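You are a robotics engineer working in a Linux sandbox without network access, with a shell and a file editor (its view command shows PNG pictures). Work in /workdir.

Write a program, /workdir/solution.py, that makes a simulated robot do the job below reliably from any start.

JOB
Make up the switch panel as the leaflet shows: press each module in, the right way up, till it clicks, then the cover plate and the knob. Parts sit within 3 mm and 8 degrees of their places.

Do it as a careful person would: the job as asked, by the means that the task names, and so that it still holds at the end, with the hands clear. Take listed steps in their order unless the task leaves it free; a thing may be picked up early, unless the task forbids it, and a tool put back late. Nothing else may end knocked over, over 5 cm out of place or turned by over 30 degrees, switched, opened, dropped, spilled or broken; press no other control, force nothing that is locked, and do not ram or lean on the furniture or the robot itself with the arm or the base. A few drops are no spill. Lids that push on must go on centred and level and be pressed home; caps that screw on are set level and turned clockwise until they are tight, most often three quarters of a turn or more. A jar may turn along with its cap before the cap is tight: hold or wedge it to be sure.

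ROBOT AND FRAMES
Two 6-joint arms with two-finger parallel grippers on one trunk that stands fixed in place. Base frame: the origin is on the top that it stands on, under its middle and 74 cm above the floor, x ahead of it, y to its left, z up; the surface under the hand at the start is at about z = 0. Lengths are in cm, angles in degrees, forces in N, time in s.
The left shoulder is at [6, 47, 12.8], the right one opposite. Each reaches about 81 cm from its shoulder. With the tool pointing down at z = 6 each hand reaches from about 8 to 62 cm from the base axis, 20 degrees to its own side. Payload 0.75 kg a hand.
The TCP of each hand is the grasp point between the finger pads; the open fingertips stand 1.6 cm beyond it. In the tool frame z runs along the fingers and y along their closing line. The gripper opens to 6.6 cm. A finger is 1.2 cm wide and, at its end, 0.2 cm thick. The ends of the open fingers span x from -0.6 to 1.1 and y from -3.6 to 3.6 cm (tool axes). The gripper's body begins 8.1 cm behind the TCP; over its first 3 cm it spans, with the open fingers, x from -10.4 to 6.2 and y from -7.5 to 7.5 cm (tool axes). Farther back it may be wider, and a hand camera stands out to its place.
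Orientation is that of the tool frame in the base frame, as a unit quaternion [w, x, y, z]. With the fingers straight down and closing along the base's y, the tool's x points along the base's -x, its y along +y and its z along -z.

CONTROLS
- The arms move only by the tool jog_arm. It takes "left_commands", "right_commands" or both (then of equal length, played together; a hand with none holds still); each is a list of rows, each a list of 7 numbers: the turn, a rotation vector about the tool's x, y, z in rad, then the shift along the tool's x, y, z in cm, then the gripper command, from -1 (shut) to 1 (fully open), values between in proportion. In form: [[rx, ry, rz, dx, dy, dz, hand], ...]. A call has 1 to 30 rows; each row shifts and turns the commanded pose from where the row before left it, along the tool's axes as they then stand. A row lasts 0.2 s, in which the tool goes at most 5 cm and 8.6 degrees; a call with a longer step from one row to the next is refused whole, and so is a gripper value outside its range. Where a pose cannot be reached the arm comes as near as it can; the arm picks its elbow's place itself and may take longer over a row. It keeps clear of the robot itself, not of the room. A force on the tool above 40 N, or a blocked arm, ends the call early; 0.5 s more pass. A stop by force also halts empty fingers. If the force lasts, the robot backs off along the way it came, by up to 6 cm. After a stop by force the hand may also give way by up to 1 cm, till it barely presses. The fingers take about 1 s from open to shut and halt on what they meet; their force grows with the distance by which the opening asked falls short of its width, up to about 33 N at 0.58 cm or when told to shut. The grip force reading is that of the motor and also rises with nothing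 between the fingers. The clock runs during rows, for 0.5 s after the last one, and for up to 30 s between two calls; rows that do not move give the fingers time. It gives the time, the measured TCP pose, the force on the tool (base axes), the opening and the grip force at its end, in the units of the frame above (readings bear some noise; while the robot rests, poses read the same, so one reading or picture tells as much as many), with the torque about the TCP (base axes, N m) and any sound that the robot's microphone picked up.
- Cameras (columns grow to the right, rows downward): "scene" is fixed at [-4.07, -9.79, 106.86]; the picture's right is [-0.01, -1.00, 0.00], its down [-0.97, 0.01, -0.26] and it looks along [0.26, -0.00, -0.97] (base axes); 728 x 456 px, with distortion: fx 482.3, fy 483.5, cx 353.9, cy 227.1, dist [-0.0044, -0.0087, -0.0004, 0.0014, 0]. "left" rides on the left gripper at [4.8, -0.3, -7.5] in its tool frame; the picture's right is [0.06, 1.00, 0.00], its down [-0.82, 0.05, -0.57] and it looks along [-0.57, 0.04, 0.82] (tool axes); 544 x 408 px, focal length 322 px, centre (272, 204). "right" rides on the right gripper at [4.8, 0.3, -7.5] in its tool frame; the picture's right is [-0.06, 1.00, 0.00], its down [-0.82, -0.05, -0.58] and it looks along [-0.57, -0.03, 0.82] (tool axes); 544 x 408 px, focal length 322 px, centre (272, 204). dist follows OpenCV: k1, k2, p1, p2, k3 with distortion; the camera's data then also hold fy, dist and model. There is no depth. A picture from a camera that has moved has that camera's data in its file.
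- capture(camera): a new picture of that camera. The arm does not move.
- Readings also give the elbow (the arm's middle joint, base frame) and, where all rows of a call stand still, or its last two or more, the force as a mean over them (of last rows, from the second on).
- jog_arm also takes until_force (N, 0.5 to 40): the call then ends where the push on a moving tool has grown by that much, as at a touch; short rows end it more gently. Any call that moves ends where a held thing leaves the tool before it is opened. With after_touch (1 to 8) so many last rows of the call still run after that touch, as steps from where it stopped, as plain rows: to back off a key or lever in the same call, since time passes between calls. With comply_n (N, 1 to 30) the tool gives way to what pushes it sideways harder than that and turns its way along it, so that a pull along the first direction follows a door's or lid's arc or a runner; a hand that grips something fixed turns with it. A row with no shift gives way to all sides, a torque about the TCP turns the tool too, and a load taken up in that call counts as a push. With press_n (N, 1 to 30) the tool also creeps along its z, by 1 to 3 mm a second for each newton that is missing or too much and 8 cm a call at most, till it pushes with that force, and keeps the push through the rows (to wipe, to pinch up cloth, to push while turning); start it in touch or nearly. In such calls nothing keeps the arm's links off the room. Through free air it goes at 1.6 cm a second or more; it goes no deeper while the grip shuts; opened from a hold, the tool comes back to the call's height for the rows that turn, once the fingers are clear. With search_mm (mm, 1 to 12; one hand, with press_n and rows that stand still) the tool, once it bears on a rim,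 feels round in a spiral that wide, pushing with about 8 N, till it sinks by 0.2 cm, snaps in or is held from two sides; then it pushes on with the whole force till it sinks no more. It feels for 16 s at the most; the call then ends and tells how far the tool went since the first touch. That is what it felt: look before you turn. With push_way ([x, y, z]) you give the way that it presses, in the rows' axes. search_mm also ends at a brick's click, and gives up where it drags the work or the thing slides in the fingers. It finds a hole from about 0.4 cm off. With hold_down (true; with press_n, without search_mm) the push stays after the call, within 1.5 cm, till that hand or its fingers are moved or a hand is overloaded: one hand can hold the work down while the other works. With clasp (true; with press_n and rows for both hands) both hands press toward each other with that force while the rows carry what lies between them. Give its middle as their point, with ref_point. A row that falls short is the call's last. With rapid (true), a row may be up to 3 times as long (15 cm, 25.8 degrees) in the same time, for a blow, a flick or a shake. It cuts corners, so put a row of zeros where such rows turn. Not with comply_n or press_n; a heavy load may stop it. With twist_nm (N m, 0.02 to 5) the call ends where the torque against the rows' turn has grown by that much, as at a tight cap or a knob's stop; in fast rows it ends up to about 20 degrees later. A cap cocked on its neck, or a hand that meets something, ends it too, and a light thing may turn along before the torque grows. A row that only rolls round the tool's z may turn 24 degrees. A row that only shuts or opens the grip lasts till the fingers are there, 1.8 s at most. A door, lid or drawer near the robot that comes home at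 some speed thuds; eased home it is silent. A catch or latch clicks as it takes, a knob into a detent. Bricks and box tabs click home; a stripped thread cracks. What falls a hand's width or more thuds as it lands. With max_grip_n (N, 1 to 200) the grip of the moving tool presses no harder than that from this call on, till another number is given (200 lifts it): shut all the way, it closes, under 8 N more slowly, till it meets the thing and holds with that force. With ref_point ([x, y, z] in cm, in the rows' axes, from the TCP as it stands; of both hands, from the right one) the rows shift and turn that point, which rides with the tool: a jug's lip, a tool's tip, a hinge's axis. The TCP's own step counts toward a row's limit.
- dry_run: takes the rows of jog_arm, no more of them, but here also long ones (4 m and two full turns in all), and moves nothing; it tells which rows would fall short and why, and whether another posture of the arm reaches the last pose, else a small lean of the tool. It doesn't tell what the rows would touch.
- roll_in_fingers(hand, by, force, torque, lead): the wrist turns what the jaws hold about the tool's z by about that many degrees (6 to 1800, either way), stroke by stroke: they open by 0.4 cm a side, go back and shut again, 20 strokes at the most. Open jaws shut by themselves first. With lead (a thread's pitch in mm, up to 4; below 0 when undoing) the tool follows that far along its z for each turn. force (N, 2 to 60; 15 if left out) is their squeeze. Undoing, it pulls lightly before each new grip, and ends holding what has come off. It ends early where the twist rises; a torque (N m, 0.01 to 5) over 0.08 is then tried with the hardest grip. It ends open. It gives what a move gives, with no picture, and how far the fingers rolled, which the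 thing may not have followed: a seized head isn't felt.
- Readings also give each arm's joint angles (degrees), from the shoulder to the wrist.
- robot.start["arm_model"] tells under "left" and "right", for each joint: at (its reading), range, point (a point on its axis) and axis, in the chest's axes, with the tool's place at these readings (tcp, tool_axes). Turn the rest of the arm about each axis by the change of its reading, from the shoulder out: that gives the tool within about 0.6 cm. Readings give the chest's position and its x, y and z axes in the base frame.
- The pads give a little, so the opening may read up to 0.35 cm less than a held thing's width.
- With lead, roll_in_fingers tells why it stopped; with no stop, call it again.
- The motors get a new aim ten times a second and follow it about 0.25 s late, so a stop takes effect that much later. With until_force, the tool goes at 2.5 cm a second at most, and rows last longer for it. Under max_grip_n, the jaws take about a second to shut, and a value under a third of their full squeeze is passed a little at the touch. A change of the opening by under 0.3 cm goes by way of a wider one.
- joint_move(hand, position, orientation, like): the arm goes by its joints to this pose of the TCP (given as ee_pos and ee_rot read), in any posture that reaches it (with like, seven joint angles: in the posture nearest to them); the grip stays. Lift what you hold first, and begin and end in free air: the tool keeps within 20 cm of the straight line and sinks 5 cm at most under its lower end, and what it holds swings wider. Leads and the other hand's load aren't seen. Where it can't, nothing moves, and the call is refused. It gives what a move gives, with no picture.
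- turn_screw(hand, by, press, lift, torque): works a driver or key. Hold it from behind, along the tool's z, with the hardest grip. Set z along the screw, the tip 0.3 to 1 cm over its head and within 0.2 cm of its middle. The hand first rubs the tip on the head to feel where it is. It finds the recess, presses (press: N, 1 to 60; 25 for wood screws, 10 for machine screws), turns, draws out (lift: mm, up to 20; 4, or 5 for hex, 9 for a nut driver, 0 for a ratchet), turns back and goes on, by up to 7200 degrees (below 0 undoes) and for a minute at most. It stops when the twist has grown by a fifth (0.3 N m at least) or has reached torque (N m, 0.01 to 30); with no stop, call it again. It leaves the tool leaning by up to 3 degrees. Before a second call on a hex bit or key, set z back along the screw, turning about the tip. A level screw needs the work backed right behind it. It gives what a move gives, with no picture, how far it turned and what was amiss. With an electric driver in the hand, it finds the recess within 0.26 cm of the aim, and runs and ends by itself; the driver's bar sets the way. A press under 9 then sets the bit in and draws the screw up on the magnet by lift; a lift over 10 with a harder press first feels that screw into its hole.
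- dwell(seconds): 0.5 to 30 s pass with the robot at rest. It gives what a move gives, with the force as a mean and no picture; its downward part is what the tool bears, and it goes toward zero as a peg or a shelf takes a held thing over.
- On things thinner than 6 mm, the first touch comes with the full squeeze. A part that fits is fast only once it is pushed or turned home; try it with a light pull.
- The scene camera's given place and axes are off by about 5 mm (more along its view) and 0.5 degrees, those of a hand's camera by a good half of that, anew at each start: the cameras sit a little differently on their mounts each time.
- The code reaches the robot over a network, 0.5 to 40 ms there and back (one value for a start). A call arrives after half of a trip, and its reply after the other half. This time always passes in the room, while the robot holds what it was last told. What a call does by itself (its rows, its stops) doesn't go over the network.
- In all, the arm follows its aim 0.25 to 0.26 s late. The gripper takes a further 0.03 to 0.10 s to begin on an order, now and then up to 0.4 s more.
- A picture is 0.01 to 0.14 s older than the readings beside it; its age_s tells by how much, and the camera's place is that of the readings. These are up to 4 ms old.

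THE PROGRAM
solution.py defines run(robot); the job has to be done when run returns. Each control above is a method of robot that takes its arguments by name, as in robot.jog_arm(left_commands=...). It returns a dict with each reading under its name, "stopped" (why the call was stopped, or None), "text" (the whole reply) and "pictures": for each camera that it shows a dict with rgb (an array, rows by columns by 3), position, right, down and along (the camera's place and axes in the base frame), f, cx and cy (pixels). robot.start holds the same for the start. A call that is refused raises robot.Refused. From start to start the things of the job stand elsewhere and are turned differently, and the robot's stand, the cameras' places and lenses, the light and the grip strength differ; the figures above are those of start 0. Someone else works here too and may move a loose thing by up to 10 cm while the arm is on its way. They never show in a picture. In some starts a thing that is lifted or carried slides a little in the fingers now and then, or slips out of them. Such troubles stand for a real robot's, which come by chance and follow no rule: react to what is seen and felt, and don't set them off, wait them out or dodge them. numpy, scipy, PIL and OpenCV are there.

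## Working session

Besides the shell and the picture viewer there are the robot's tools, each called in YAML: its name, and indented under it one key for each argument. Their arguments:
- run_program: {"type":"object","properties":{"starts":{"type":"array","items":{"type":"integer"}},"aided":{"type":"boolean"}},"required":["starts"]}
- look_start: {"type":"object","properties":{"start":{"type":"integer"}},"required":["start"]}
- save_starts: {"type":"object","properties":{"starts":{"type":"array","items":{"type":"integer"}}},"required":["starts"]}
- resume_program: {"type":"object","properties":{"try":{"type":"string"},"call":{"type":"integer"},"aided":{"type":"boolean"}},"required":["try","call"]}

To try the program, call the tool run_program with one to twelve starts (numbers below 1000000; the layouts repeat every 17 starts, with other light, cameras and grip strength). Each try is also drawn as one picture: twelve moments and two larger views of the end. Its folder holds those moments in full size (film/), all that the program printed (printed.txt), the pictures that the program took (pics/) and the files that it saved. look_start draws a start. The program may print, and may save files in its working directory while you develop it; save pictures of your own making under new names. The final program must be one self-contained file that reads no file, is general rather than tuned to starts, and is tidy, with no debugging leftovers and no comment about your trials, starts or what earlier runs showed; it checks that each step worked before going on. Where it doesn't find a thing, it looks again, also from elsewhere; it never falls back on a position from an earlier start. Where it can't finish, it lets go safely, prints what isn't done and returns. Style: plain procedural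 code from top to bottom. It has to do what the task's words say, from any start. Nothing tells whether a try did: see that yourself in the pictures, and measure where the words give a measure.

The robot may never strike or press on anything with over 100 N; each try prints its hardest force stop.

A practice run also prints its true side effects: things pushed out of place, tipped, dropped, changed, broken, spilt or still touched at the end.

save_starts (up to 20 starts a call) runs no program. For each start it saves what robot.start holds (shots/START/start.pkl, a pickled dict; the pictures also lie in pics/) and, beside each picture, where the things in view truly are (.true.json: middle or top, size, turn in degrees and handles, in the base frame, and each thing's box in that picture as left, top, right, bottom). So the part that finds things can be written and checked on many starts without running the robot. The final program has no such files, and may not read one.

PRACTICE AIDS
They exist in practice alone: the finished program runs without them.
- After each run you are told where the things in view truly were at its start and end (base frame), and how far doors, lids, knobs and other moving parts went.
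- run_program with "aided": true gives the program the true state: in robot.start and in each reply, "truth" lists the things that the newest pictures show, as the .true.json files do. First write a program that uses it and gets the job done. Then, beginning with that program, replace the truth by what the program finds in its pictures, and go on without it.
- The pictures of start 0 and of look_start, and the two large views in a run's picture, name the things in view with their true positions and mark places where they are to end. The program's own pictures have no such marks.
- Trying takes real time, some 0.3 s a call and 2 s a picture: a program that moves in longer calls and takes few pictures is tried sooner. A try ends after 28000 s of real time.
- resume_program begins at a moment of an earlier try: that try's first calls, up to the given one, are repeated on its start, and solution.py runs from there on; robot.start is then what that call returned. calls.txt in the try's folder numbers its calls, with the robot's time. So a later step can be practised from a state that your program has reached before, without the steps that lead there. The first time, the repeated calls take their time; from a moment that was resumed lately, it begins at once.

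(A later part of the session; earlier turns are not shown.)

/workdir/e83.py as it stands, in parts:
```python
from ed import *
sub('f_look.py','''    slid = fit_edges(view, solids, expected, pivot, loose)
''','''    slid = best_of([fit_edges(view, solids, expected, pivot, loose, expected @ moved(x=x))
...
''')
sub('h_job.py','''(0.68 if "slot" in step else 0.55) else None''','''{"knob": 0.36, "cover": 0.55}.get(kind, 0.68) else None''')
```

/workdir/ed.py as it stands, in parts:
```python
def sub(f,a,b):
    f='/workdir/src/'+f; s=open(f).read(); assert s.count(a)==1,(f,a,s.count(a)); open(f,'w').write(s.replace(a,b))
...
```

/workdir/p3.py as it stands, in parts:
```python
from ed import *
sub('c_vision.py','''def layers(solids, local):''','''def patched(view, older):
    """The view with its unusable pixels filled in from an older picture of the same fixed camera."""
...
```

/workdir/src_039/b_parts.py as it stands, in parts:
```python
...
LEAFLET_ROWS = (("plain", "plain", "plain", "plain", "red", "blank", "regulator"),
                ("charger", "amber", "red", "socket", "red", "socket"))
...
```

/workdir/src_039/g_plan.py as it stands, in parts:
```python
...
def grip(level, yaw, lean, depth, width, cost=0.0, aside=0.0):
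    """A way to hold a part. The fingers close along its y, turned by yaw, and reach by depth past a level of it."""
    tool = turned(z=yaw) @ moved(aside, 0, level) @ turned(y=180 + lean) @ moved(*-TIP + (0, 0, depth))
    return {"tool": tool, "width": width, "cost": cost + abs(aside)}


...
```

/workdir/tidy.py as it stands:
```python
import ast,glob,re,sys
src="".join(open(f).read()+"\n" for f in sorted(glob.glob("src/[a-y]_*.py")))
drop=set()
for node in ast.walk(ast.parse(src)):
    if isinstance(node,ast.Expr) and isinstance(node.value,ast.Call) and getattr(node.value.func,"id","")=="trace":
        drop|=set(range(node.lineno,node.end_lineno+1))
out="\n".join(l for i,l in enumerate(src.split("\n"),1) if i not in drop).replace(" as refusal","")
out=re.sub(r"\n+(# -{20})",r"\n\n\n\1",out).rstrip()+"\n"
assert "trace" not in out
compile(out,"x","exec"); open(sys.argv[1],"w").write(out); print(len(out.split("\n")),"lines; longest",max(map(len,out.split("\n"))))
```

```bash
cd /workdir; cat src/a_base.py src/b_parts.py src/d_arm.py
```

```text
"""Make up the switch panel: press in the thirteen modules, then the cover plate and the knob.

Lengths are in cm and angles in degrees. A pose is a 4 x 4 matrix. The frame of a part has its origin
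under the part's middle, y toward the top of the leaflet and z out of its face.
"""
import itertools
import re

import cv2
import numpy as np
from scipy.optimize import least_squares
from scipy.spatial import ConvexHull
from scipy.spatial.transform import Rotation

# ---------------------------------------------------------------- poses


def pose(turn=(0, 0, 0), shift=(0, 0, 0)):
    """Pose from a rotation vector in degrees and a shift."""
    result = np.eye(4)
    result[:3, :3] = cv2.Rodrigues(np.radians(np.asarray(turn, float)))[0]
    result[:3, 3] = shift
    return result


def moved(x=0.0, y=0.0, z=0.0):
    return pose(shift=(x, y, z))


def turned(x=0.0, y=0.0, z=0.0):
    return pose(turn=(x, y, z))


def inverse(a):
    result = np.eye(4)
    result[:3, :3] = a[:3, :3].T
    result[:3, 3] = -a[:3, :3].T @ a[:3, 3]
    return result


def carry(a, points):
    return np.asarray(points, float) @ a[:3, :3].T + a[:3, 3]


def six(a):
    """Rotation vector in degrees and shift of a pose."""
    return np.r_[Rotation.from_matrix(a[:3, :3]).as_rotvec(degrees=True), a[:3, 3]]


def gap(a, b):
    """Turn and shift from b to a along the outer axes."""
    return np.r_[six(a @ inverse(b))[:3], a[:3, 3] - b[:3, 3]]


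def heading(a):
    return np.degrees(np.arctan2(a[1, 0], a[0, 0]))


def norm(vector):
    return float(np.linalg.norm(vector))


def without(items, item):
    return [other for other in items if other is not item]


# ---------------------------------------------------------------- the parts, as lists of convex solids

PITCH = 2.25
ROW_Y = 3.65
FRAME_TOP = 5.15
FRAME_HALF = (10.08, 7.475)
BODY_HEIGHT = 2.2
FACE_HEIGHT = 3.05
LEAFLET_ROWS = (("plain", "plain", "plain", "plain", "red", "blank", "regulator"),
                ("charger", "amber", "red", "socket", "red", "socket"))
COVER_BARS = ((10.37, 1.32, 0, 0), (10.37, 0.895, 0, 6.875), (10.37, 0.895, 0, -6.875), (0.645, 7.77, 9.725, 0),
              (0.645, 7.77, -9.725, 0))
WIDE = ("socket", "regulator")
SHADE = {"white": 1.0, "grey": 0.7, "knob": 0.55, "ribs": 0.48, "rim": 0.75, "amber": 0.6, "red": 0.4, "slot": 0.4,
         "dark": 0.3, "black": 0.3, "mark": 0.25, None: 0.5, "rocker": 1.0, "white top": 1.03, "rocker top": 1.06,
         "black top": 0.34, "white box": 1.0, "black box": 0.3, "dark box": 0.45}
SHADE |= {f"{paint} box {axis}": SHADE[paint + " box"] + 0.01 * (axis + 1) for paint in ("white", "black", "dark") for axis in range(3)}
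TINT = {"white": (1, 1, 1), "rocker": (1, 1, 1), "knob": (0.72, 0.72, 0.72), "rim": (0.9, 0.9, 0.9), "amber": (0.95, 0.62, 0.22),
        "red": (0.8, 0.25, 0.27), "black": (0.36, 0.36, 0.36), "mark": (0.28, 0.28, 0.28)}


def slab(half_x, half_y, z, x=0.0, y=0.0, slope=0.0):
    corners = np.array([(-1, -1), (1, -1), (1, 1), (-1, 1)]) * (half_x, half_y) + (x, y)
    return np.c_[corners, z + slope * corners[:, 1]]


def disc(radius, z, x=0.0, y=0.0, count=16):
    angles = np.arange(count) * 2 * np.pi / count
    return np.c_[x + radius * np.cos(angles), y + radius * np.sin(angles), np.full(count, z)]


def half_width(kind):
    return PITCH * (1 if kind in WIDE else 0.5)


def module_solids(kind):
    half, top = half_width(kind), FACE_HEIGHT
    body = np.vstack([slab(half - 0.325, 1.6, 0), slab(half - 0.125, 1.8, 0.25), slab(half - 0.125, 1.8, BODY_HEIGHT)])
    plate = np.vstack([slab(half - 0.09, 2.18, BODY_HEIGHT), slab(half - 0.025, 2.245, BODY_HEIGHT + 0.07),
                       slab(half - 0.025, 2.245, top - 0.07), slab(half - 0.09, 2.18, top)])
    solids = [(body, "dark"), (plate, "black" if kind == "charger" else "white")]
    if kind in ("plain", "red"):
        solids.append((np.vstack([slab(0.89, 1.93, top), slab(0.88, 1.93, top + 0.245, slope=0.081)]), "rocker"))
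    if kind == "plain":
        solids.append((slab(0.52, 0.135, top + 0.26, y=-1.52, slope=0.081), "mark"))
    if kind == "red":
        solids.append((np.vstack([slab(0.595, 0.39, top + z, y=-1.305) for z in (0.15, 0.495)]), "red"))
    if kind == "amber":
        solids.append((np.vstack([slab(0.69, 1.27, top), slab(0.64, 1.22, top + 0.4)]), "amber"))
    if kind == "charger":
        for y, half_x, half_y in ((0.97, 0.73, 0.3), (-0.55, 0.48, 0.19)):
            solids += [(slab(half_x, half_y, top, y=y), "rim"), (slab(half_x - 0.12, half_y - 0.11, top, y=y), "mark")]
    if kind == "socket":
        for x, y, radius in ((0, 1.25, 0.42), (-1.07, -0.62, 0.3), (1.07, -0.62, 0.3), (-0.89, -1.37, 0.24),
                             (0.89, -1.37, 0.24)):
            solids.append((disc(radius, top, x, y), "mark"))
    if kind == "regulator":
        for step, angle in enumerate(np.radians([200, 145, 90, 35, -20])):
            solids.append((disc(0.07 + 0.033 * step, top, 1.8 * np.cos(angle), 1.8 * np.sin(angle), 8), "mark"))
        solids.append((np.vstack([disc(0.3, top), disc(0.3, top + 1.1)]), "knob"))
    return solids


def creased(solids):
    """A part's solids with the tops of plate and rocker set off, as they show from near."""
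    result = []
    for points, paint in solids:
        result.append((points, paint))
        if paint in ("white", "black", "rocker"):
            result.append((points[-4:] * (1.01, 1.01, 1), paint + " top"))
    return result


def faceted(kind):
    """A part's solids with their faces set off, as they show on any ground and from any side."""
    if kind == "cover":
        return [(bar, "white") for bar in BODIES[kind]] + [(top, "white top") for top, _ in SOLIDS[kind]]
    return [(points, paint + " box" * (kind != "knob")) for points, paint in SOLIDS[kind][:2]]


def leaflet_slots():
    """Kind and place on the frame's top of each module, in the leaflet's order."""
    slots = []
    for row, y in zip(LEAFLET_ROWS, (ROW_Y, -ROW_Y)):
        x = -4 * PITCH
        for kind in row:
            slots.append({"kind": kind, "x": x + half_width(kind), "y": y})
            x += 2 * half_width(kind)
    return slots


def seat(slot):
    """Pose on the frame of a module that is home in its slot."""
    return moved(slot["x"], slot["y"], -BODY_HEIGHT)


SOLIDS = {kind: module_solids(kind) for row in LEAFLET_ROWS for kind in row}
SOLIDS["knob"] = [(np.vstack([disc(1.165, z, count=20) for z in (0, 1.45)]), "ribs"), (disc(1.119, 1.6, count=20), "knob")]
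SOLIDS["cover"] = [(slab(half_x, half_y, 0.8, x, y), "white") for half_x, half_y, x, y in COVER_BARS]
SOLIDS["frame"] = [(slab(*FRAME_HALF, 0), "grey")] + [
    (slab(half_width(slot["kind"]) - 0.063, 1.868, 0, slot["x"], slot["y"]), "slot") for slot in leaflet_slots()]

BODIES = {kind: [np.vstack([points for points, _ in solids])] for kind, solids in SOLIDS.items()}
BODIES["cover"] = [np.vstack([top, top * (1, 1, 0)]) for top, _ in SOLIDS["cover"]]
FACES = {kind: solids[1:] if solids[0][1] == "dark" else solids for kind, solids in SOLIDS.items()}

# ---------------------------------------------------------------- the arms

JOINT_LOW = np.array([-100, -95, 30, -110, 12, -163])
JOINT_HIGH = np.array([150, 66, 160, 110, 120, 163])
FRICTION = np.array([0.33, 0.7, 0.5, 0.2, 0.22, 0.45])
SHAKE = np.array([0.6, 1.3, 1.1, 0.5, 0.55, 0.8])
SCATTER = np.array([0.1, 0.15, 0.15, 0.09, 0.15, 0.12])
FULL_OPENING = 6.6
TIP = np.array([0.28, 0, 1.6])


def shoulder(arm):
    return np.array([6, -47 * arm["side"], 12.8])


def links(arm, q):
    """Poses of the upper arm, the forearm and the tool at these joint angles."""
    side = arm["side"]
    upper = pose((0, 0, side * q[0]), shoulder(arm)) @ turned(y=q[1])
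    fore = upper @ pose((0, q[2], 0), (6, 0, 30))
    wrist = fore @ pose((0, 0, side * q[3]), (0, 0, 30)) @ turned(y=q[4])
    return upper, fore, wrist @ pose((0, 0, side * q[5]), (0, 0, 20))


def angles(arm, tool):
    """Joint angles, elbow up, that bring the tool to a pose (or each of many), or as near as the arm is long."""
    side, upper, offset = arm["side"], np.hypot(6, 30), np.arctan2(6, 30)
    x, y, z = np.moveaxis(tool[..., :3, 3] - 20 * tool[..., :3, 2] - shoulder(arm), -1, 0)
    bend = np.arccos(np.clip((x * x + y * y + z * z - upper ** 2 - 30 ** 2) / (60 * upper), -1, 1))
    lift = np.arctan2(np.hypot(x, y), z) - np.arctan2(30 * np.sin(bend), upper + 30 * np.cos(bend))
    swing, pitch = np.arctan2(y, x), lift + bend
    east, north, up = np.moveaxis(tool[..., :3, :3], (-2, -1), (0, 1))
    outward, across = np.cos(swing) * east + np.sin(swing) * north, np.cos(swing) * north - np.sin(swing) * east
    under, along = np.cos(pitch) * outward - np.sin(pitch) * up, np.sin(pitch) * outward + np.cos(pitch) * up
    return np.degrees(np.stack([side * swing, lift - offset, bend + offset, side * np.arctan2(across[2], under[2]),
                                np.arccos(np.clip(along[2], -1, 1)), side * np.arctan2(along[1], -along[0])], -1))


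def overrun(q):
    return np.maximum(JOINT_LOW - q, q - JOINT_HIGH)


def in_range(q, margin):
    return np.all(overrun(q) <= -margin, axis=-1)


def can_follow(arm, path, margin):
    """Whether these joint angles go at most a margin beyond their range, or beyond where they already are."""
    return bool(np.all(overrun(np.array(path)) <= np.maximum(0, overrun(arm["q"])) + margin))


def make_arm(robot, hand, sounds):
    """q holds the joint readings, aim their commands, errors the offsets of the joints and of the camera."""
    arm = {"robot": robot, "hand": hand, "side": 1 if hand == "right" else -1, "errors": np.zeros(12), "sightings": [],
           "q": np.array(robot.start["arm_model"][hand]["at"])[[0, 1, 3, 4, 5, 6]], "learned": np.zeros((2, 6)),
           "opening": FULL_OPENING, "width": robot.start[hand + "_width"], "held": None, "aim_known": False,
           "sounds": sounds}
    arm["aim"] = arm["q"].copy()
    arm["mount"] = inverse(links(arm, arm["q"])[2]) @ given_place(robot.start["pictures"][hand])
    return arm


def true_tool(arm):
    return links(arm, arm["q"] + arm["errors"][:6])[2]


def true_camera(arm, q, errors):
    return links(arm, q + errors[:6])[2] @ arm["mount"] @ pose(errors[6:9], errors[9:])


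def listen(sounds, reply):
    sounds += re.findall(r"\w+", reply.get("heard") or "")
    return reply


def command(arm, control, **arguments):
    """Use a control that moves the arm and take its readings. False if it is refused, is stopped or falls short."""
    try:
        reply = listen(arm["sounds"], control(**arguments))
    except arm["robot"].Refused as refusal:
        trace("REFUSED", refusal)
        return False
    w, x, y, z = reply[arm["hand"] + "_ee_rot"]
    tool = pose(Rotation.from_quat([x, y, z, w]).as_rotvec(degrees=True), reply[arm["hand"] + "_ee_pos"])
    arm.update(q=angles(arm, tool), width=reply[arm["hand"] + "_width"])
    return not reply["stopped"] and not any("out of reach" in name for name in reply)


def row(start, end, opening):
    step = six(inverse(start) @ end)
    return [*np.radians(step[:3]).tolist(), *step[3:].tolist(), 2 * opening / FULL_OPENING - 1]


def send(arm, aims, **options):
    """Command these joint angles one after the other. False if they are out of range or the arm didn't follow."""
    if not can_follow(arm, aims, 4):
        trace("OUT OF RANGE", aims[-1])
        return False
    tools = [links(arm, arm["aim"])[2]]
    for aim in aims:
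        whole = six(inverse(tools[-1]) @ links(arm, aim)[2])
        count = int(max(norm(whole[:3]) / 8.4, norm(whole[3:]) / 4.9)) + 1
        tools += [tools[-1] @ pose(whole[:3] * share, whole[3:] * share) for share in np.arange(1, count + 1) / count]
    rows = [row(start, end, arm["opening"]) for start, end in zip(tools, tools[1:])]
    went = all(command(arm, arm["robot"].jog_arm, **{arm["hand"] + "_commands": rows[first:first + 30]}, **options)
               for first in range(0, len(rows), 30))
    if went and (options or max(abs(arm["q"] - aims[-1])) < 6):
        arm["aim"] = np.array(aims[-1])
        return True
    trace("DID NOT FOLLOW", went, arm["q"] - aims[-1])
    arm.update(aim=resting_aim(arm), aim_known=False)
    return False


def lead(arm, q, way):
    """How far a command has to lie beyond the angles q, against weight and friction, for joints that move this way."""
    upper, fore, tool = links(arm, q)
    centre = carry(tool, (0, 0, -15))
    levers = [np.cross(link[:3, 1], centre - link[:3, 3])[2] for link in (upper, fore)]
    sag = np.array([0, levers[0] / 41, levers[1] / 60, 0, 0, 0])
    return sag + way * FRICTION + (arm["learned"] * [1 - way, 1 + way]).sum(0) / 2


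def resting_aim(arm):
    return arm["q"] + lead(arm, arm["q"], np.zeros(6))


def reset_aim(arm):
    """Tell the robot outright where to hold the hand, so that its command is known again."""
    aim = resting_aim(arm)
    tool = links(arm, aim)[2]
    x, y, z, w = Rotation.from_matrix(tool[:3, :3]).as_quat().tolist()
    if command(arm, arm["robot"].joint_move, hand=arm["hand"], position=tool[:3, 3].tolist(), orientation=[w, x, y, z],
               like=np.insert(aim, 2, 0).tolist()):
        arm.update(aim=aim, aim_known=True)


def follow(arm, path, learn=0.0, **options):
    """Lead the tool through these true poses, a row for each. False if the robot stopped on the way."""
    goal, way, aims = arm["q"], np.zeros(6), []
    for tool in path:
        step = angles(arm, tool) - arm["errors"][:6] - goal
        going = abs(step) > 0.05
        way, goal = np.where(going, np.sign(step), way), goal + step * going
        aims.append(goal + lead(arm, goal, way))
    if not send(arm, aims + aims[-1:], **options):
        return False
    arm["learned"] += learn * np.clip(goal - arm["q"], -0.5, 0.5) * np.stack([way < 0, way > 0])
    return True


def eased(count):
    """Shares of a way for so many rows, slow at the start and slower at the end."""
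    time = np.arange(1, count + 1) / count
    speed = np.minimum(np.minimum(time / 0.2, (1.05 - time) / 0.4), 1)
    return np.cumsum(speed) / speed.sum()


def straight(start, goal, speed):
    """Poses along a straight move, about speed cm apart."""
    whole = six(inverse(start) @ goal)
    count = int(1.4 * max(norm(whole[3:]) / speed, norm(whole[:3]) / 5)) + 2
    return [start @ pose(whole[:3] * share, whole[3:] * share) for share in eased(count)]


def glide(arm, goal, speed=1.5, learn=0.3):
    return follow(arm, straight(true_tool(arm), goal, speed), learn)


def swung(arm, tool, rise):
    """A pose after the shoulder alone has raised it."""
    q = angles(arm, tool)
    q[1] -= np.degrees(rise / norm((tool[:3, 3] - shoulder(arm))[:2]))
    return links(arm, q)[2]


def dip(arm, depth):
    """Lower the tool by the shoulder alone: the other joints stay put, so it strays least to the side."""
    tool = true_tool(arm)
    return follow(arm, [swung(arm, tool, -depth * share) for share in eased(int(3 * abs(depth)) + 3)])


def settle(arm, goal, point, tolerance):
    """Bring a point of the tool to within a tolerance of where the goal pose puts it. False if the robot stopped.

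    Joints stick and slip, so only those that help most are moved, each with a fading shake about its new angle.
    """
    def misses(q):
        return gap(links(arm, q + arm["errors"][:6])[2] @ moved(*point), goal @ moved(*point)) / tolerance

    extra = np.zeros(6)
    for _ in range(8):
        q, miss = arm["q"], misses(arm["q"])
        if max(abs(miss)) < 1:
            break
        slopes = np.stack([(misses(q + step) - miss) * 10 for step in np.eye(6) * 0.1], 1)
        options = []
        for used in np.array(list(itertools.product((0, 1), repeat=6))[1:]):
            step = -np.linalg.pinv(slopes * used) @ miss * used
            options.append((norm(miss + slopes @ step) ** 2 + 0.2 * np.sum((slopes * used * SCATTER) ** 2), step))
        step = min(options, key=lambda option: option[0])[1]
        step *= min(1, 3 / max(abs(step)))
        centre = q + step + lead(arm, q + step, np.zeros(6)) + extra
        if not send(arm, [centre + np.sign(step) * SHAKE * share for share in (1, -0.88, 0.76, -0.64, 0.52, -0.4, 0)]):
            return False
        short = np.clip(q + step - arm["q"], -0.6, 0.6) * (step != 0)
        extra += 0.25 * short
        arm["learned"] += 0.15 * short
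    return True


def set_opening(arm, opening):
    arm["opening"] = float(np.clip(opening, 0, FULL_OPENING))
    return send(arm, [arm["aim"]])
```

```bash
cd /workdir; cat src/e_room.py src/g_plan.py
```

```text
# ---------------------------------------------------------------- keeping clear of things

CARRY_HEIGHT = 13.5
RISE = 3.5


def block(x, y, z):
    return np.array(list(itertools.product(x, y, z)), float)


def column(radius, low, high, x=0.0, y=0.0):
    return np.vstack([disc(radius, low, x, y, 12), disc(radius, high, x, y, 12)])


def fingers(width):
    """Both fingers as convex bodies in the tool's frame, as far back as the hand's camera sees them."""
    one = np.vstack([block((-0.2, 0.75), (0, 0.2), (1.6,)), block((-2.15, 2.7), (0.25, 2), (-5,)),
                     block((-2.15, 2.7), (0.25, 8), (-5.5,))]) + (0, width / 2, 0)
    return [one, one * (1, -1, 1)]


GRIPPER = [block((-4, 4), (-7.5, 7.5), (-14, -8.1)), block((-10.4, -4), (-4, 4), (-14, -8.1)),
           block((4, 6.8), (-2.6, 2.6), (-12, -6.6)), column(4.5, -24, -14)]
GRIPPER_SKIN = np.vstack([block(np.linspace(low[0], high[0], 4), np.linspace(low[1], high[1], 5), (low[2], high[2]))
                          for low, high in ((body.min(0), body.max(0)) for body in GRIPPER[:3])] + GRIPPER[3:])


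def part_hull(kind, place):
    return carry(place, np.vstack(BODIES[kind]))


def arm_hulls(arm):
    upper, fore, tool = links(arm, arm["q"] + arm["errors"][:6])
    hulls = [carry(upper, np.vstack([column(5, -5, 5), column(5.8, 23, 35, x=5)])), carry(fore, column(4.5, -4, 34))]
    return hulls + [carry(tool, body) for body in GRIPPER + fingers(arm["width"])]


def fixture_hulls(job):
    """The camera mast, the feet of the arms, the leaflet, the cover plate's rest, and the panel on its board."""
    hulls = [np.vstack([disc(2.5, 7), disc(2.5, 58, -17)]), block((-14, -9), (-5.8, 5.8), (55, 61)), column(5.2, 0, 5),
             column(3.4, 0, 11)]
    for y in (-47, 47):
        hulls += [column(10.2, 0, 1.6, 6, y), column(6.5, 0, 9, 6, y), column(4.5, 0, 17, 6, y),
                  block((-14.5, 6), (y - 5.5, y + 5.5), (0, 7))]
    hulls.append(carry(job["leaflet"], np.vstack([block((-21.5, 21.5), (-0.5, 19.8), (0,)),
                                                  block((-21.5, 21.5), (9, 10.3), (27,))])))
    hulls += [carry(rest, block((-8.5, 8.5), (-8, 8), (0, 0.9))) for rest in job["rests"]]
    hulls.append(carry(job["frame"], block((-12.5, 12.5), (-9.9, 9.9), (-FRAME_TOP, 1.5 - FRAME_TOP))))
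    hulls.append(carry(job["frame"], block((-10.4, 10.4), (-7.8, 7.8), (-FRAME_TOP, 0.8 * job["cover_home"]))))
    return hulls + [part_hull(slot["kind"], job["frame"] @ seat(slot)) for slot in job["slots"] if slot["home"]]


def faces_of(hulls):
    """Faces of the convex bodies round these sets of points, and where each body's faces begin."""
    faces = [np.unique(ConvexHull(hull).equations.round(4), axis=0) for hull in hulls]
    return np.vstack(faces), np.cumsum([0] + [len(f) for f in faces[:-1]])


def obstacles(job, arm=None, but=None):
    """The bodies on the table; with an arm, the other arm too."""
    hulls = fixture_hulls(job)
    hulls += [carry(part["place"], body) for part in without(job["parts"], but) for body in BODIES[part["kind"]]]
    return faces_of(hulls + [hull for other in job["arms"] if arm and other is not arm for hull in arm_hulls(other)])


def distances(bodies, points):
    faces, firsts = bodies
    return np.maximum.reduceat(points @ faces[:, :3].T + faces[:, 3], firsts, axis=1).min(1)


def finger_skin(width):
    back = np.array([0, 0.8, 1.6, 2.6, 4, 6, 8])
    return np.array([(TIP[0] + x * (0.5 + 0.29 * b), side * (width / 2 + y * (0.2 + 0.27 * b)), TIP[2] - b)
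                     for b in back for x in (-1, 1) for y in (0, 1) for side in (-1, 1)])


def room_for(arm, bodies, tool, extra):
    """Least distance from any obstacle of the gripper, the forearm and some more points of the tool's frame."""
    fore = links(arm, angles(arm, tool))[1]
    return min(distances(bodies, carry(tool, GRIPPER_SKIN)).min() - 0.7, distances(bodies, carry(tool, extra)).min(),
               distances(bodies, carry(fore, block((0,), (0,), range(0, 31, 5)))).min() - 5)


def raised(tool, height):
    return moved(z=max(0.0, height - tool[2, 3])) @ tool


def over(tool, height=RISE):
    """Where a low pose (or each of many) is come at from: straight above it, but from farther out near an arm's foot."""
    x, y, closing = tool[..., 0, 3] - 6, tool[..., 1, 3] - 47 * np.sign(tool[..., 1, 3]), tool[..., :3, 1]
    way = np.stack([x, y, 0 * x], -1) * (np.clip((18 - np.hypot(x, y)) / 6, 0, 0.7) / np.hypot(x, y))[..., None]
    result = tool.copy()
    result[..., :3, 3] += height * (way - closing * (way * closing).sum(-1, keepdims=True) + (0, 0, 1))
    return result


def hover(tool):
    """The pose at carrying height that leads to a low pose (or each of many): first over it, then back along the fingers."""
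    result = over(tool)
    back = np.maximum(0, CARRY_HEIGHT - result[..., 2:3, 3]) / np.maximum(-result[..., 2:3, 2], 0.3)
    result[..., :3, 3] -= back * result[..., :3, 2]
    return result


def rise(arm):
    """Take the tool up to carrying height. False if the robot stopped on the way."""
    tool = true_tool(arm)
    if tool[2, 3] > CARRY_HEIGHT - 1.5:
        return True
    path = straight(tool, over(tool), 1.5) + straight(over(tool), hover(tool), 2.5)
    if not can_follow(arm, angles(arm, np.array(path)), 1):
        path = [swung(arm, tool, (CARRY_HEIGHT - tool[2, 3]) * share) for share in eased(8)]
    return follow(arm, path)


def sweep(arm, start, goal):
    """Poses along a move of the joints in step, kept from sinking on the way."""
    q0, q1 = angles(arm, start), angles(arm, goal)
    probes = [links(arm, q)[2] for q in np.linspace(q0, q1, 7)]
    steps = np.array([gap(b, a) for a, b in zip(probes, probes[1:])])
    rows = 6 * max(np.linalg.norm(steps[:, 3:], axis=1).max() / 4.3, np.linalg.norm(steps[:, :3], axis=1).max() / 7.8)
    return [raised(links(arm, q0 + s * (q1 - q0))[2], start[2, 3] + s * (goal[2, 3] - start[2, 3]))
            for s in eased(int(1.36 * rows) + 2)]


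def drawn_in(arm, tool, radius, height):
    """The tool at the same swing and roll of the arm, but upright and at another distance and height."""
    q = angles(arm, tool)
    swing = pose((0, 0, arm["side"] * q[0]), shoulder(arm) * (1, 1, 0))
    return swing @ pose((0, 180, 0), (radius, 0, height)) @ turned(z=arm["side"] * q[5])


def travel(job, arm, goal, opening=None):
    """Bring the tool to a pose at carrying height or above, round whatever is in the way. False if it isn't there."""
    if not rise(arm):
        return False
    if opening is not None:
        arm["opening"] = min(opening, FULL_OPENING)
    if not arm["aim_known"]:
        reset_aim(arm)
    start, bodies = true_tool(arm), obstacles(job, arm)
    extra = finger_skin(arm["width"])
    if arm["held"]:
        extra = np.vstack([extra, part_hull(arm["held"]["kind"], arm["held"]["in_hand"])])
    wanted = min(2.5, room_for(arm, bodies, start, extra), room_for(arm, bodies, goal, extra)) - 0.5
    best = (-np.inf, None)
    detours = [[drawn_in(arm, end, radius, height) for end in (start, goal)]
               for radius, height in ((36, 17), (30, 20), (24, 26))]
    for stops in [[]] + [detour[k] for detour in detours for k in (np.s_[:1], np.s_[1:], np.s_[:])]:
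        legs = [sweep(arm, a, b) for a, b in zip([start] + stops, stops + [goal])]
        path = np.array([tool for leg in legs for tool in leg])
        if not can_follow(arm, angles(arm, path), 2):
            continue
        room = min(room_for(arm, bodies, tool, extra) for tool in path)
        best = max(best, (room, legs), key=lambda option: option[0])
        if room > wanted:
            break
    return best[0] > min(wanted, 0.5) and all(follow(arm, leg) for leg in best[1])


def park(job, arm, swing=0):
    """Draw the hand back to its own side. False if it isn't there."""
    goal = pose((0, 0, arm["side"] * swing), shoulder(arm) * (1, 1, 0)) @ pose((0, 180, 0), (25, 0, 27))
    goal = goal @ turned(z=arm["side"] * np.clip(arm["q"][5], -60, 60))
    return any(norm((goal - true_tool(arm))[:3, 3]) < 4 or travel(job, arm, goal) for _ in range(3))


def go_to(job, arm, goal, opening=None):
    """Travel to a pose once the other arm is out of the way."""
    return all(park(job, other) for other in job["arms"] if other is not arm) and travel(job, arm, goal, opening)

# ---------------------------------------------------------------- choosing a hand, a grip and a way

MOVE_COST = 5.0
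NEAR_FOOT = 21.0
PLAY = 1.1


def grip(level, yaw, lean, depth, width, cost=0.0, aside=0.0):
    """A way to hold a part. The fingers close along its y, turned by yaw, and reach by depth past a level of it."""
    tool = turned(z=yaw) @ moved(aside, 0, level) @ turned(y=180 + lean) @ moved(*-TIP + (0, 0, depth))
    return {"tool": tool, "width": width, "cost": cost + abs(aside)}


def grips(part):
    """All ways to hold a part. A module that is turned to face the camera hides its body, which costs a little."""
    kind = part["kind"]
    if kind == "cover":
        return [grip(0.4, yaw, lean, depth, 2.7, risk, aside) for yaw in (0, 180) for lean in range(-32, 33, 8)
                for depth, risk in ((0.65, 0), (0.1, 4)) for aside in (0, -1.5, 1.5, -3, 3)]
    near_foot = np.hypot(part["place"][0, 3] - 6, abs(part["place"][1, 3]) - 47) < 16
    if kind == "knob":
        leans = range(-48, 49, 8) if upright(part["place"]) else range(-180, 180, 15)
        return [grip(0.8, yaw, lean, depth, 2.36, risk) for yaw in range(0, 360, 10 if near_foot else 30) for lean in leans
                for depth, risk in ((0.5, 0), (0.2, 2))]
    found, across = [], 2 * half_width(kind) - 0.05
    for yaw in (0, 180, 90, 270):
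        plate, body, length, cost = (across, across - 0.2, 4.5, 2.5) if yaw % 180 else (4.5, 3.6, across, 0.0)
        for lean in range(-56, 57, 8):
            hiding = 0.04 * max(0, lean)
            found += [grip(2.62, yaw, lean, depth, plate, cost + hiding + risk) for depth, risk in ((1.4, 0), (0.8, 1), (0.4, 4))]
            found += [grip(2.62, yaw, lean, 0.6, plate, cost + hiding + 2, share * length)
                      for share in (-0.3, -0.15, 0.15, 0.3) if near_foot or "searched" in part]
        if not upright(part["place"]):
            found += [grip(2.62, yaw, side * lean, 0.6, plate, cost + 1) for lean in range(64, 105, 8) for side in (-1, 1)]
            found += [grip(0.9, yaw, lean, 0.8, body, cost) for lean in range(124, 237, 8)]
    return found


def strain(arm, tools):
    """How awkward each pose is for the arm, with the way down to it; infinite where it can't be taken."""
    low, high = angles(arm, tools), angles(arm, hover(tools))
    tilt = np.degrees(np.arccos(np.clip(-tools[..., 2, 2], -1, 1)))
    corners = np.array([(-10.4, 0, -8.1, 1), (6.8, 0, -6.6, 1), (-0.2, 0, 1.6, 1), (0.75, 0, 1.6, 1)])
    over_table = np.all(tools[..., 2, :] @ corners.T > (0.8, 0.8, -0.05, -0.05), axis=-1)
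    from_foot = np.linalg.norm((tools[..., :3, 3] - 5 * tools[..., :3, 2] - shoulder(arm))[..., :2], axis=-1)
    from_foot -= 4 * abs(np.sin(np.radians(low[..., 5])))
    cost = ((tilt / 17) ** 2 + np.maximum(0, 55 - np.minimum(low, high)[..., 2]) / 10 + 6 * abs(tools[..., 2, 1])
            + np.maximum(0, abs(low[..., 5]) - 120) / 40 + np.maximum(0, 35 - low[..., 4]) / 10
            + 2.5 * np.maximum(0, 14.5 - from_foot))
    errors = arm["errors"][:6]
    usable = in_range(low - errors, 2) & in_range(high - errors, 2) & over_table & (tilt < 58) & (abs(tools[..., 2, 1]) < 0.5)
    return np.where(usable, cost, np.inf)


def allowed(arm, tool, opening):
    """Whether the robot, which keeps well clear of its own foot, would take the hand to this pose with a little to spare."""
    outward = (tool[:3, 3] - shoulder(arm)) * (1, 1, 0)
    if norm(outward) > NEAR_FOOT:
        return True
    path = sweep(arm, true_tool(arm), hover(tool))[::-4][::-1]
    path += [moved(*outward * -0.5 / norm(outward)) @ low for low in (over(tool), tool)]
    aims = [q + lead(arm, q, np.zeros(6)) for q in angles(arm, np.array(path)) - arm["errors"][:6]]
    tools = [links(arm, aim)[2] for aim in [arm["aim"]] + aims]
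    rows = [row(start, end, min(opening, FULL_OPENING)) for start, end in zip(tools, tools[1:])]
    try:
        text = arm["robot"].dry_run(**{arm["hand"] + "_commands": rows})["text"]
    except arm["robot"].Refused:
        return True
    return all(int(number) < len(rows) - 1 for number in re.findall(r"\d+", text.split("(")[0]))


def crowding(job, arm, bodies, tool, opening):
    """How near to other things the hand comes there and on the way down; infinite if it touches.

    Poses like those that have failed before cost more.
    """
    skin = finger_skin(opening)
    tips = min(distances(bodies, carry(at, skin)).min() for at in (tool, over(tool, RISE / 2)))
    room = min(room_for(arm, bodies, at, skin[skin[:, 2] < -3]) for at in (tool, over(tool), hover(tool)))
    if min(tips, room) < 0.05 or not allowed(arm, tool, opening):
        return np.inf
    failures = sum(norm(gap(tool, other)[3:]) < 2.5 and norm(gap(tool, other)[:3]) < 20 for other in job["failed"])
    return 8 * max(0, 0.4 - tips) + 2 * max(0, 1.5 - room) + 3 * failures


def free_places(bodies, kind, turns):
    """Poses on clear spots of the table, as near to both arms as may be."""
    spots = block(np.arange(4, 50, 2), np.arange(-36, 37, 2), (0,))
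    room = distances(bodies, spots + (0, 0, 1))
    far = np.hypot(spots[:, 0] - 6, abs(spots[:, 1]) + 47) - 1.5 * np.minimum(room, 10)
    chosen = []
    for spot in spots[np.argsort(far)][room[np.argsort(far)] > 4.6]:
        if len(chosen) < 10 and all(norm(spot - other) > 6 for other in chosen):
            chosen.append(spot)
    rests = [resting(kind, turned(z=yaw) @ turn, 0, 0) for yaw in range(0, 360, 30) for turn in turns]
    return [moved(*spot) @ rest for spot in chosen for rest in rests]


def plan(job, part, goals, holder, by_stages, limit):
    """The first move in the cheapest chain that brings a part to one of the goals; None if all cost over a limit.

    Without goals it is to stand anywhere on the table, upright or so that it rights itself. By stages, it may be put down
    on the way, to be taken by the other hand or in another grip. Room for the hand is checked only for chains that look best.
    A narrow module that is held by its long sides turns in the fingers easily, so it is rather not set in like that.
    """
    kind, bodies = part["kind"], obstacles(job, but=part)
    tips = [turned(x=23), turned(x=-23)] + [turned(y=23), turned(y=-23)] * (kind in WIDE + ("knob",))
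    ends = goals or free_places(bodies, kind, [np.eye(4)] + tips)
    turns = [np.eye(4)] if goals else SIDES.get(shape_of(kind), [])
    places = np.array(ends + (free_places(bodies, kind, turns) if by_stages else []) + [part["place"]])
    options = grips(part)
    tools = places @ np.array([option["tool"] for option in options])[:, None]
    hands = [(arm, option) for arm in job["arms"] for option in options]
    costs = np.vstack([strain(arm, tools) for arm in job["arms"]]) + [[option["cost"] / 2] for _, option in hands]
    checked = set()
    if holder:
        hands.append((holder, {"tool": inverse(part["in_hand"]), "width": part["width"]}))
        costs[:, -1] = np.inf
        costs = np.vstack([costs, np.r_[strain(holder, places[:-1] @ hands[-1][1]["tool"]), 0]])
        checked.add((len(hands) - 1, len(places) - 1))
    leans = np.array([option["tool"][2, 2] for _, option in hands])
    costs[leans > -np.cos(np.radians(36)), :len(goals)] = np.inf
    costs[[option["width"] < 2.3 for _, option in hands], :len(goals)] += 10
    while ends:
        left = np.where(np.arange(len(places)) < len(ends), 50 * (1 - places[:, 2, 2]), np.inf)
        for _ in range(4 if by_stages else 1):
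            onward = costs[:, :-1] + left[:-1]
            totals = costs + onward.min(1)[:, None] + MOVE_COST
            left[len(ends):] = totals.min(0)[len(ends):]
        if left[-1] >= limit:
            break
        chain, at = [], len(places) - 1
        while at >= len(ends):
            hand = int(totals[:, at].argmin())
            chain += [(hand, at), (hand, int(onward[hand].argmin()))]
            at = chain[-1][1]
        if checked.issuperset(chain):
            hand, end = chain[1]
            return {"cost": left[-1], "part": part, "arm": hands[hand][0], "grip": hands[hand][1], "end": places[end],
                    "goal": end if end < len(goals) else None}
        for hand, at in set(chain) - checked:
            arm, option = hands[hand]
            play = 0.6 if at < len(goals) or kind == "cover" else PLAY
            costs[hand, at] += crowding(job, arm, bodies, places[at] @ option["tool"], option["width"] + play)
        checked.update(chain)
    return None


def best_plan(job, parts, goals, holder=None):
    """The cheapest plan for any of these parts, or None."""
    best = None
    for by_stages, part in itertools.product((False, True), parts):
        limit = best["cost"] if best else 80
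        if not by_stages or limit > 2 * MOVE_COST + 1 and part["kind"] != "cover":
            best = plan(job, part, goals, holder, by_stages, limit) or best
    return best


def press_pose(job, spot, opening):
    """The arm, and the pose of its tool, that can best press on a spot with the fingertips; None and None if none can."""
    bodies, options = obstacles(job), []
    for arm in job["arms"]:
        now, (x, y, _) = true_tool(arm), spot - shoulder(arm)
        tools = np.array([now] + [turned(z=np.degrees(np.arctan2(y, x))) @ turned(y=180 - tilt) @ turned(z=roll)
                                  for tilt in range(0, 41, 8) for roll in range(-150, 151, 15)])
        tools[:, :3, 3] = spot + (0, 0, 1) - tools[:, :3, :3] @ TIP
        options += [(cost + norm(gap(tool, now)[:3]) / 50 + norm(gap(tool, now)[3:]) / 15, arm, tool)
                    for cost, tool in zip(strain(arm, tools), tools) if cost < np.inf]
    options.sort(key=lambda option: option[0])
    return next(((arm, tool) for _, arm, tool in options if crowding(job, arm, bodies, tool, opening) < 4), (None, None))
```

```bash
cd /workdir; cat > lint.py <<'E'
import ast,sys,builtins
src=open(sys.argv[1]).read(); t=ast.parse(src)
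loads={n.id for n in ast.walk(t) if isinstance(n,ast.Name) and isinstance(n.ctx,ast.Load)}
top=set()
for n in t.body:
    if isinstance(n,ast.FunctionDef):
        if n.name in top: print("twice",n.name)
        top.add(n.name)
        if n.name not in loads and n.name!="run": print("unused function",n.name)
    elif isinstance(n,(ast.Import,ast.ImportFrom)):
        for a in n.names:
            top.add(a.asname or a.name)
            if (a.asname or a.name) not in loads: print("unused import",a.name)
    else:
        for m in ast.walk(n):
            if isinstance(m,ast.Name) and isinstance(m.ctx,ast.Store):
                top.add(m.id)
                if m.id not in loads: print("unused global",m.id)
for f in [n for n in t.body if isinstance(n,ast.FunctionDef)]:
    st={m.id for m in ast.walk(f) if isinstance(m,ast.Name) and isinstance(m.ctx,ast.Store)}
    args={a.arg for m in ast.walk(f) if isinstance(m,ast.arguments) for a in m.args+m.kwonlyargs+[x for x in (m.vararg,m.kwarg) if x]}
    inner={m.name for m in ast.walk(f) if isinstance(m,ast.FunctionDef)}
    ld={m.id for m in ast.walk(f) if isinstance(m,ast.Name) and isinstance(m.ctx,ast.Load)}
    u=(st|args)-ld-{"_"}
    if u: print(f.name,"unused",u)
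    und=ld-st-args-top-inner-set(dir(builtins))
    if und: print(f.name,"UNDEFINED",und)
    sh=(st|args)&{n.name for n in t.body if isinstance(n,ast.FunctionDef)}
    if sh: print(f.name,"shadows",sh)
E
python3 lint.py final.py; grep -n "open(\|pickle\|truth\|print(" final.py
```

```text
unused global _
unused global _
twice row
disc shadows {'angles'}
leaflet_slots shadows {'row'}
nearest_edges shadows {'rise'}
best_shift shadows {'rise'}
attitudes shadows {'over'}
match_plate shadows {'column', 'row'}
listen unused {'sounds'}
swung shadows {'rise'}
look_at unused {'attempt'}
pick shadows {'grip'}
line_up unused {'attempt'}
come_over unused {'attempt'}
press_home unused {'attempt'}
press_again unused {'attempt'}
make_move shadows {'grip'}
finish unused {'attempt'}
2085:        print("Nothing is done: the panel's frame was not found.")
2101:        print("Not done:", ", ".join(undone))
2103:        print("A catch keeps letting go; not all parts may be fast.")
```

```bash
cd /workdir; python3 - <<'E'
from ed import *
import re,ast
def rename(file,func,old,new):
    p='src/'+file; s=open(p).read(); lines=s.split('\n')
    node=[n for n in ast.parse(s).body if isinstance(n,ast.FunctionDef) and n.name==func][0]
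    hits=[(m.lineno,m.col_offset) for m in ast.walk(node) if isinstance(m,ast.Name) and m.id==old or isinstance(m,ast.arg) and m.arg==old]
    assert not any(isinstance(m,ast.Name) and m.id==new for m in ast.walk(node)),(func,new)
    for l,c in sorted(hits,reverse=True):
        assert lines[l-1][c:c+len(old)]==old
        lines[l-1]=lines[l-1][:c]+new+lines[l-1][c+len(old):]
    open(p,'w').write('\n'.join(lines))
rename('b_parts.py','disc','angles','around')
rename('b_parts.py','leaflet_slots','row','kinds')
rename('c_vision.py','nearest_edges','rise','jump')
rename('c_vision.py','best_shift','rise','jump')
rename('c_vision.py','attitudes','over','face_down')
rename('c_vision.py','match_plate','row','v')
rename('c_vision.py','match_plate','column','u')
rename('d_arm.py','swung','rise','height')
for f,fu in (('f_look.py','look_at'),('h_job.py','line_up'),('h_job.py','come_over'),('h_job.py','press_home'),('h_job.py','press_again'),('h_job.py','finish')):
    rename(f,fu,'attempt','_')
rename('g_plan.py','grips','grip','make_grip')
sub('g_plan.py','def grip(level','def make_grip(level')
sub('b_parts.py','for row in LEAFLET_ROWS for kind in row}','for kinds in LEAFLET_ROWS for kind in kinds}')
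E
grep -n "[^_]grip(" src/*.py; grep -n -A3 "make_grip(" src/g_plan.py | head -40; sed -n '/^def look_at/,$p' src/f_look.py; sed -n '/^def come_over/,/^def press_again/p' src/h_job.py
```

```text
src/g_plan.py:9:def grip(level, yaw, lean, depth, width, cost=0.0, aside=0.0):
src/g_plan.py:19:        return [grip(0.4, yaw, lean, depth, 2.7, risk, aside) for yaw in (0, 180) for lean in range(-32, 33, 8)
src/g_plan.py:24:        return [grip(0.8, yaw, lean, depth, 2.36, risk) for yaw in range(0, 360, 10 if near_foot else 30) for lean in leans
src/g_plan.py:31:            found += [grip(2.62, yaw, lean, depth, plate, cost + hiding + risk) for depth, risk in ((1.4, 0), (0.8, 1), (0.4, 4))]
src/g_plan.py:32:            found += [grip(2.62, yaw, lean, 0.6, plate, cost + hiding + 2, share * length)
src/g_plan.py:35:            found += [grip(2.62, yaw, side * lean, 0.6, plate, cost + 1) for lean in range(64, 105, 8) for side in (-1, 1)]
src/g_plan.py:36:            found += [grip(0.9, yaw, lean, 0.8, body, cost) for lean in range(124, 237, 8)]
def look_at(job, spot, count=1, distance=24):
    """Note the loose parts round a spot with the hands' cameras, from so many sides. Gives the pictures."""
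    bodies, options, views = obstacles(job), [], []
    for arm, tilt, roll in itertools.product(job["arms"], (0, 20, 40), range(-135, 136, 45)):
        x, y, _ = spot - shoulder(arm)
        tool = turned(z=np.degrees(np.arctan2(y, x))) @ turned(y=180 - tilt) @ turned(z=roll)
        ray = carry(tool, (-0.35, 0, 0.94))
        tool[:3, 3] = spot - distance * ray - carry(tool, arm["mount"][:3, 3])
        if tool[2, 3] > CARRY_HEIGHT and in_range(angles(arm, tool), 5) and room_for(arm, bodies, tool, finger_skin(FULL_OPENING)) > 2:
            options.append((ray[2] + np.hypot(x, y) / 100 + abs(roll) / 2000, arm, tool, spot - distance * ray))
    for attempt in range(count + 2):
        options.sort(key=lambda option: option[0] + sum(max(0, 0.6 - norm(option[3] - view["place"][:3, 3]) / distance)
                                                        for view in views))
        if options and len(views) < count:
            _, arm, tool, _ = options.pop(0)
            if go_to(job, arm, tool, FULL_OPENING):
                views.append(look(arm))
                if cover_missing(job):
                    find_cover(job, views[-1])
                notice_parts(job, views[-1], arm)
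    return views
def come_over(job, step, target, opening, shunned=()):
    """Bring the hand that can best press on a part over its place. Gives the arm and its pose at the part, or None twice."""
    for attempt in range(3):
        arm, tool = press_pose(dict(job, failed=job["failed"] + 2 * list(shunned)),
                               carry(job["frame"] @ target, step["top"]), step["spread"])
        if arm is None or go_to(job, arm, hover(tool), opening):
            return arm, tool
        job["failed"].append(tool)
    return None, None


def press_home(job, step, target):
    """Press a part that has been set in till it has snapped and sits flush. False if it doesn't, or isn't there.

    A cover plate that rides on the modules is first slid off them.
    """
    kind, presses, blind = step["kind"], 0, []
    for attempt in range(10):
        arm, tool = come_over(job, step, target, 5, blind) if len(blind) < 3 else (None, None)
        if arm is None:
            break
        view = look(arm)
        goal, place = see_set(job, view, step, target)
        if place is None:
            blind.append(tool)
            continue
        offset = inverse(goal) @ place
        if offset[2, 3] < (0.8 if kind == "knob" else 0.25) and "snap" in job["sounds"]:
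            return True
        if presses and "slot" in step:
            seen, turn, clear = read_face(view, shape_of(kind), place)
            if clear > 0.5 and not agrees({"kind": seen, "place": turn}, {"kind": kind, "place": place}):
                break
        if presses == 4:
            return offset[2, 3] < 0.15
        if kind == "cover" and carry(offset, np.vstack(BODIES[kind]) * (1, 1, 0))[:, 2].max() > 0.45:
            back = (goal - place)[:3, 3] * (1, 1, 0)
            slides = [back * share for share in (0.3, 0.6, 1)] + list(back + np.tile(disc(0.3, 0, count=10), (2, 1)))
            press(arm, carry(place, step["top"]), 0, (3, 4), slides)
        else:
            presses += 1
            forces = (8, 14, 20, 26, 30, 30) if "slot" in step else (8, 14, 18)
            press(arm, carry(place, step["top"]), step["spread"], forces)
    return False


def press_again(job, steps):Traceback (most recent call last):
  File "<stdin>", line 21, in <module>
  File "<stdin>", line 7, in rename
AssertionError: ('look_at', '_')
```

```bash
cd /workdir; sed -i 's/for attempt in range/for _ in range/' src/*.py; sed -i 's/\([ [(]\)grip(\([l02]\)/\1make_grip(\2/' src/g_plan.py; sed -i 's/for row in LEAFLET_ROWS for kind in row}/for kinds in LEAFLET_ROWS for kind in kinds}/' src/b_parts.py; diff -r src_039 src | grep '^[<>]' | cut -c1-170 | grep '^>' ; python3 tidy.py solution.py; python3 lint.py solution.py
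```

```text
>     around = np.arange(count) * 2 * np.pi / count
>     return np.c_[x + radius * np.cos(around), y + radius * np.sin(around), np.full(count, z)]
>     for kinds, y in zip(LEAFLET_ROWS, (ROW_Y, -ROW_Y)):
>         for kind in kinds:
> SOLIDS = {kind: module_solids(kind) for kinds in LEAFLET_ROWS for kind in kinds}
>     jump = np.linalg.norm(profile[:, 2:] ** 2 - profile[:, :-2] ** 2, axis=2)
>     peaks = (jump[:, 1:-1] >= jump[:, :-2]) & (jump[:, 1:-1] >= jump[:, 2:])
>     before, peak, after = jump[rows, best - 1], jump[rows, best], jump[rows, best + 1]
>             jump = slope[v:v + 2 * half + 1, u:u + 2 * half + 1] @ normal
>             score += np.maximum(jump, -weight * jump)
>     face_down = [turned(z=yaw) @ turned(x=180) for yaw in range(0, span, 10) if shape != "knob"]
>     return face_down + [turned(z=yaw) @ side for side in sides for yaw in range(0, 180 if shape == "knob" else 360, 10)]
>             v, u = np.unravel_index(scores.argmax(), scores.shape)
>             best = (float(scores.max()), moved(*grid[v + 38, u + 38]) @ turned(z=yaw))
> def swung(arm, tool, height):
>     q[1] -= np.degrees(height / norm((tool[:3, 3] - shoulder(arm))[:2]))
>             mistaken = arm and old["blur"] > 0.1 and new["merit"] > 1.5 * old.get("merit", np.inf)
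>             if old["blur"] < 0.7 * new["blur"] and (apart < 1.2 or new["shown"] < 0.97) and not mistaken:
>     for _ in range(count + 2):
> def make_grip(level, yaw, lean, depth, width, cost=0.0, aside=0.0):
>         return [make_grip(0.4, yaw, lean, depth, 2.7, risk, aside) for yaw in (0, 180) for lean in range(-32, 33, 8)
>         return [make_grip(0.8, yaw, lean, depth, 2.36, risk) for yaw in range(0, 360, 10 if near_foot else 30) for lean in leans
>             found += [make_grip(2.62, yaw, lean, depth, plate, cost + hiding + risk) for depth, risk in ((1.4, 0), (0.8, 1), (0.4, 4))]
>             found += [make_grip(2.62, yaw, lean, 0.6, plate, cost + hiding + 2, share * length)
>             found += [make_grip(2.62, yaw, side * lean, 0.6, plate, cost + 1) for lean in range(64, 105, 8) for side in (-1, 1)]
>             found += [make_grip(0.9, yaw, lean, 0.8, body, cost) for lean in range(124, 237, 8)]
>     for _ in range(6):
>     for _ in range(3):
>     for _ in range(10):
>         if kind == "cover" and carry(offset, np.vstack(BODIES[kind]) * (1, 1, 0))[:, 2].max() > 0.45:
>     for _ in range(4):
>         for _ in range(4):
2104 lines; longest 136
unused global _
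unused global _
listen unused {'sounds'}
```

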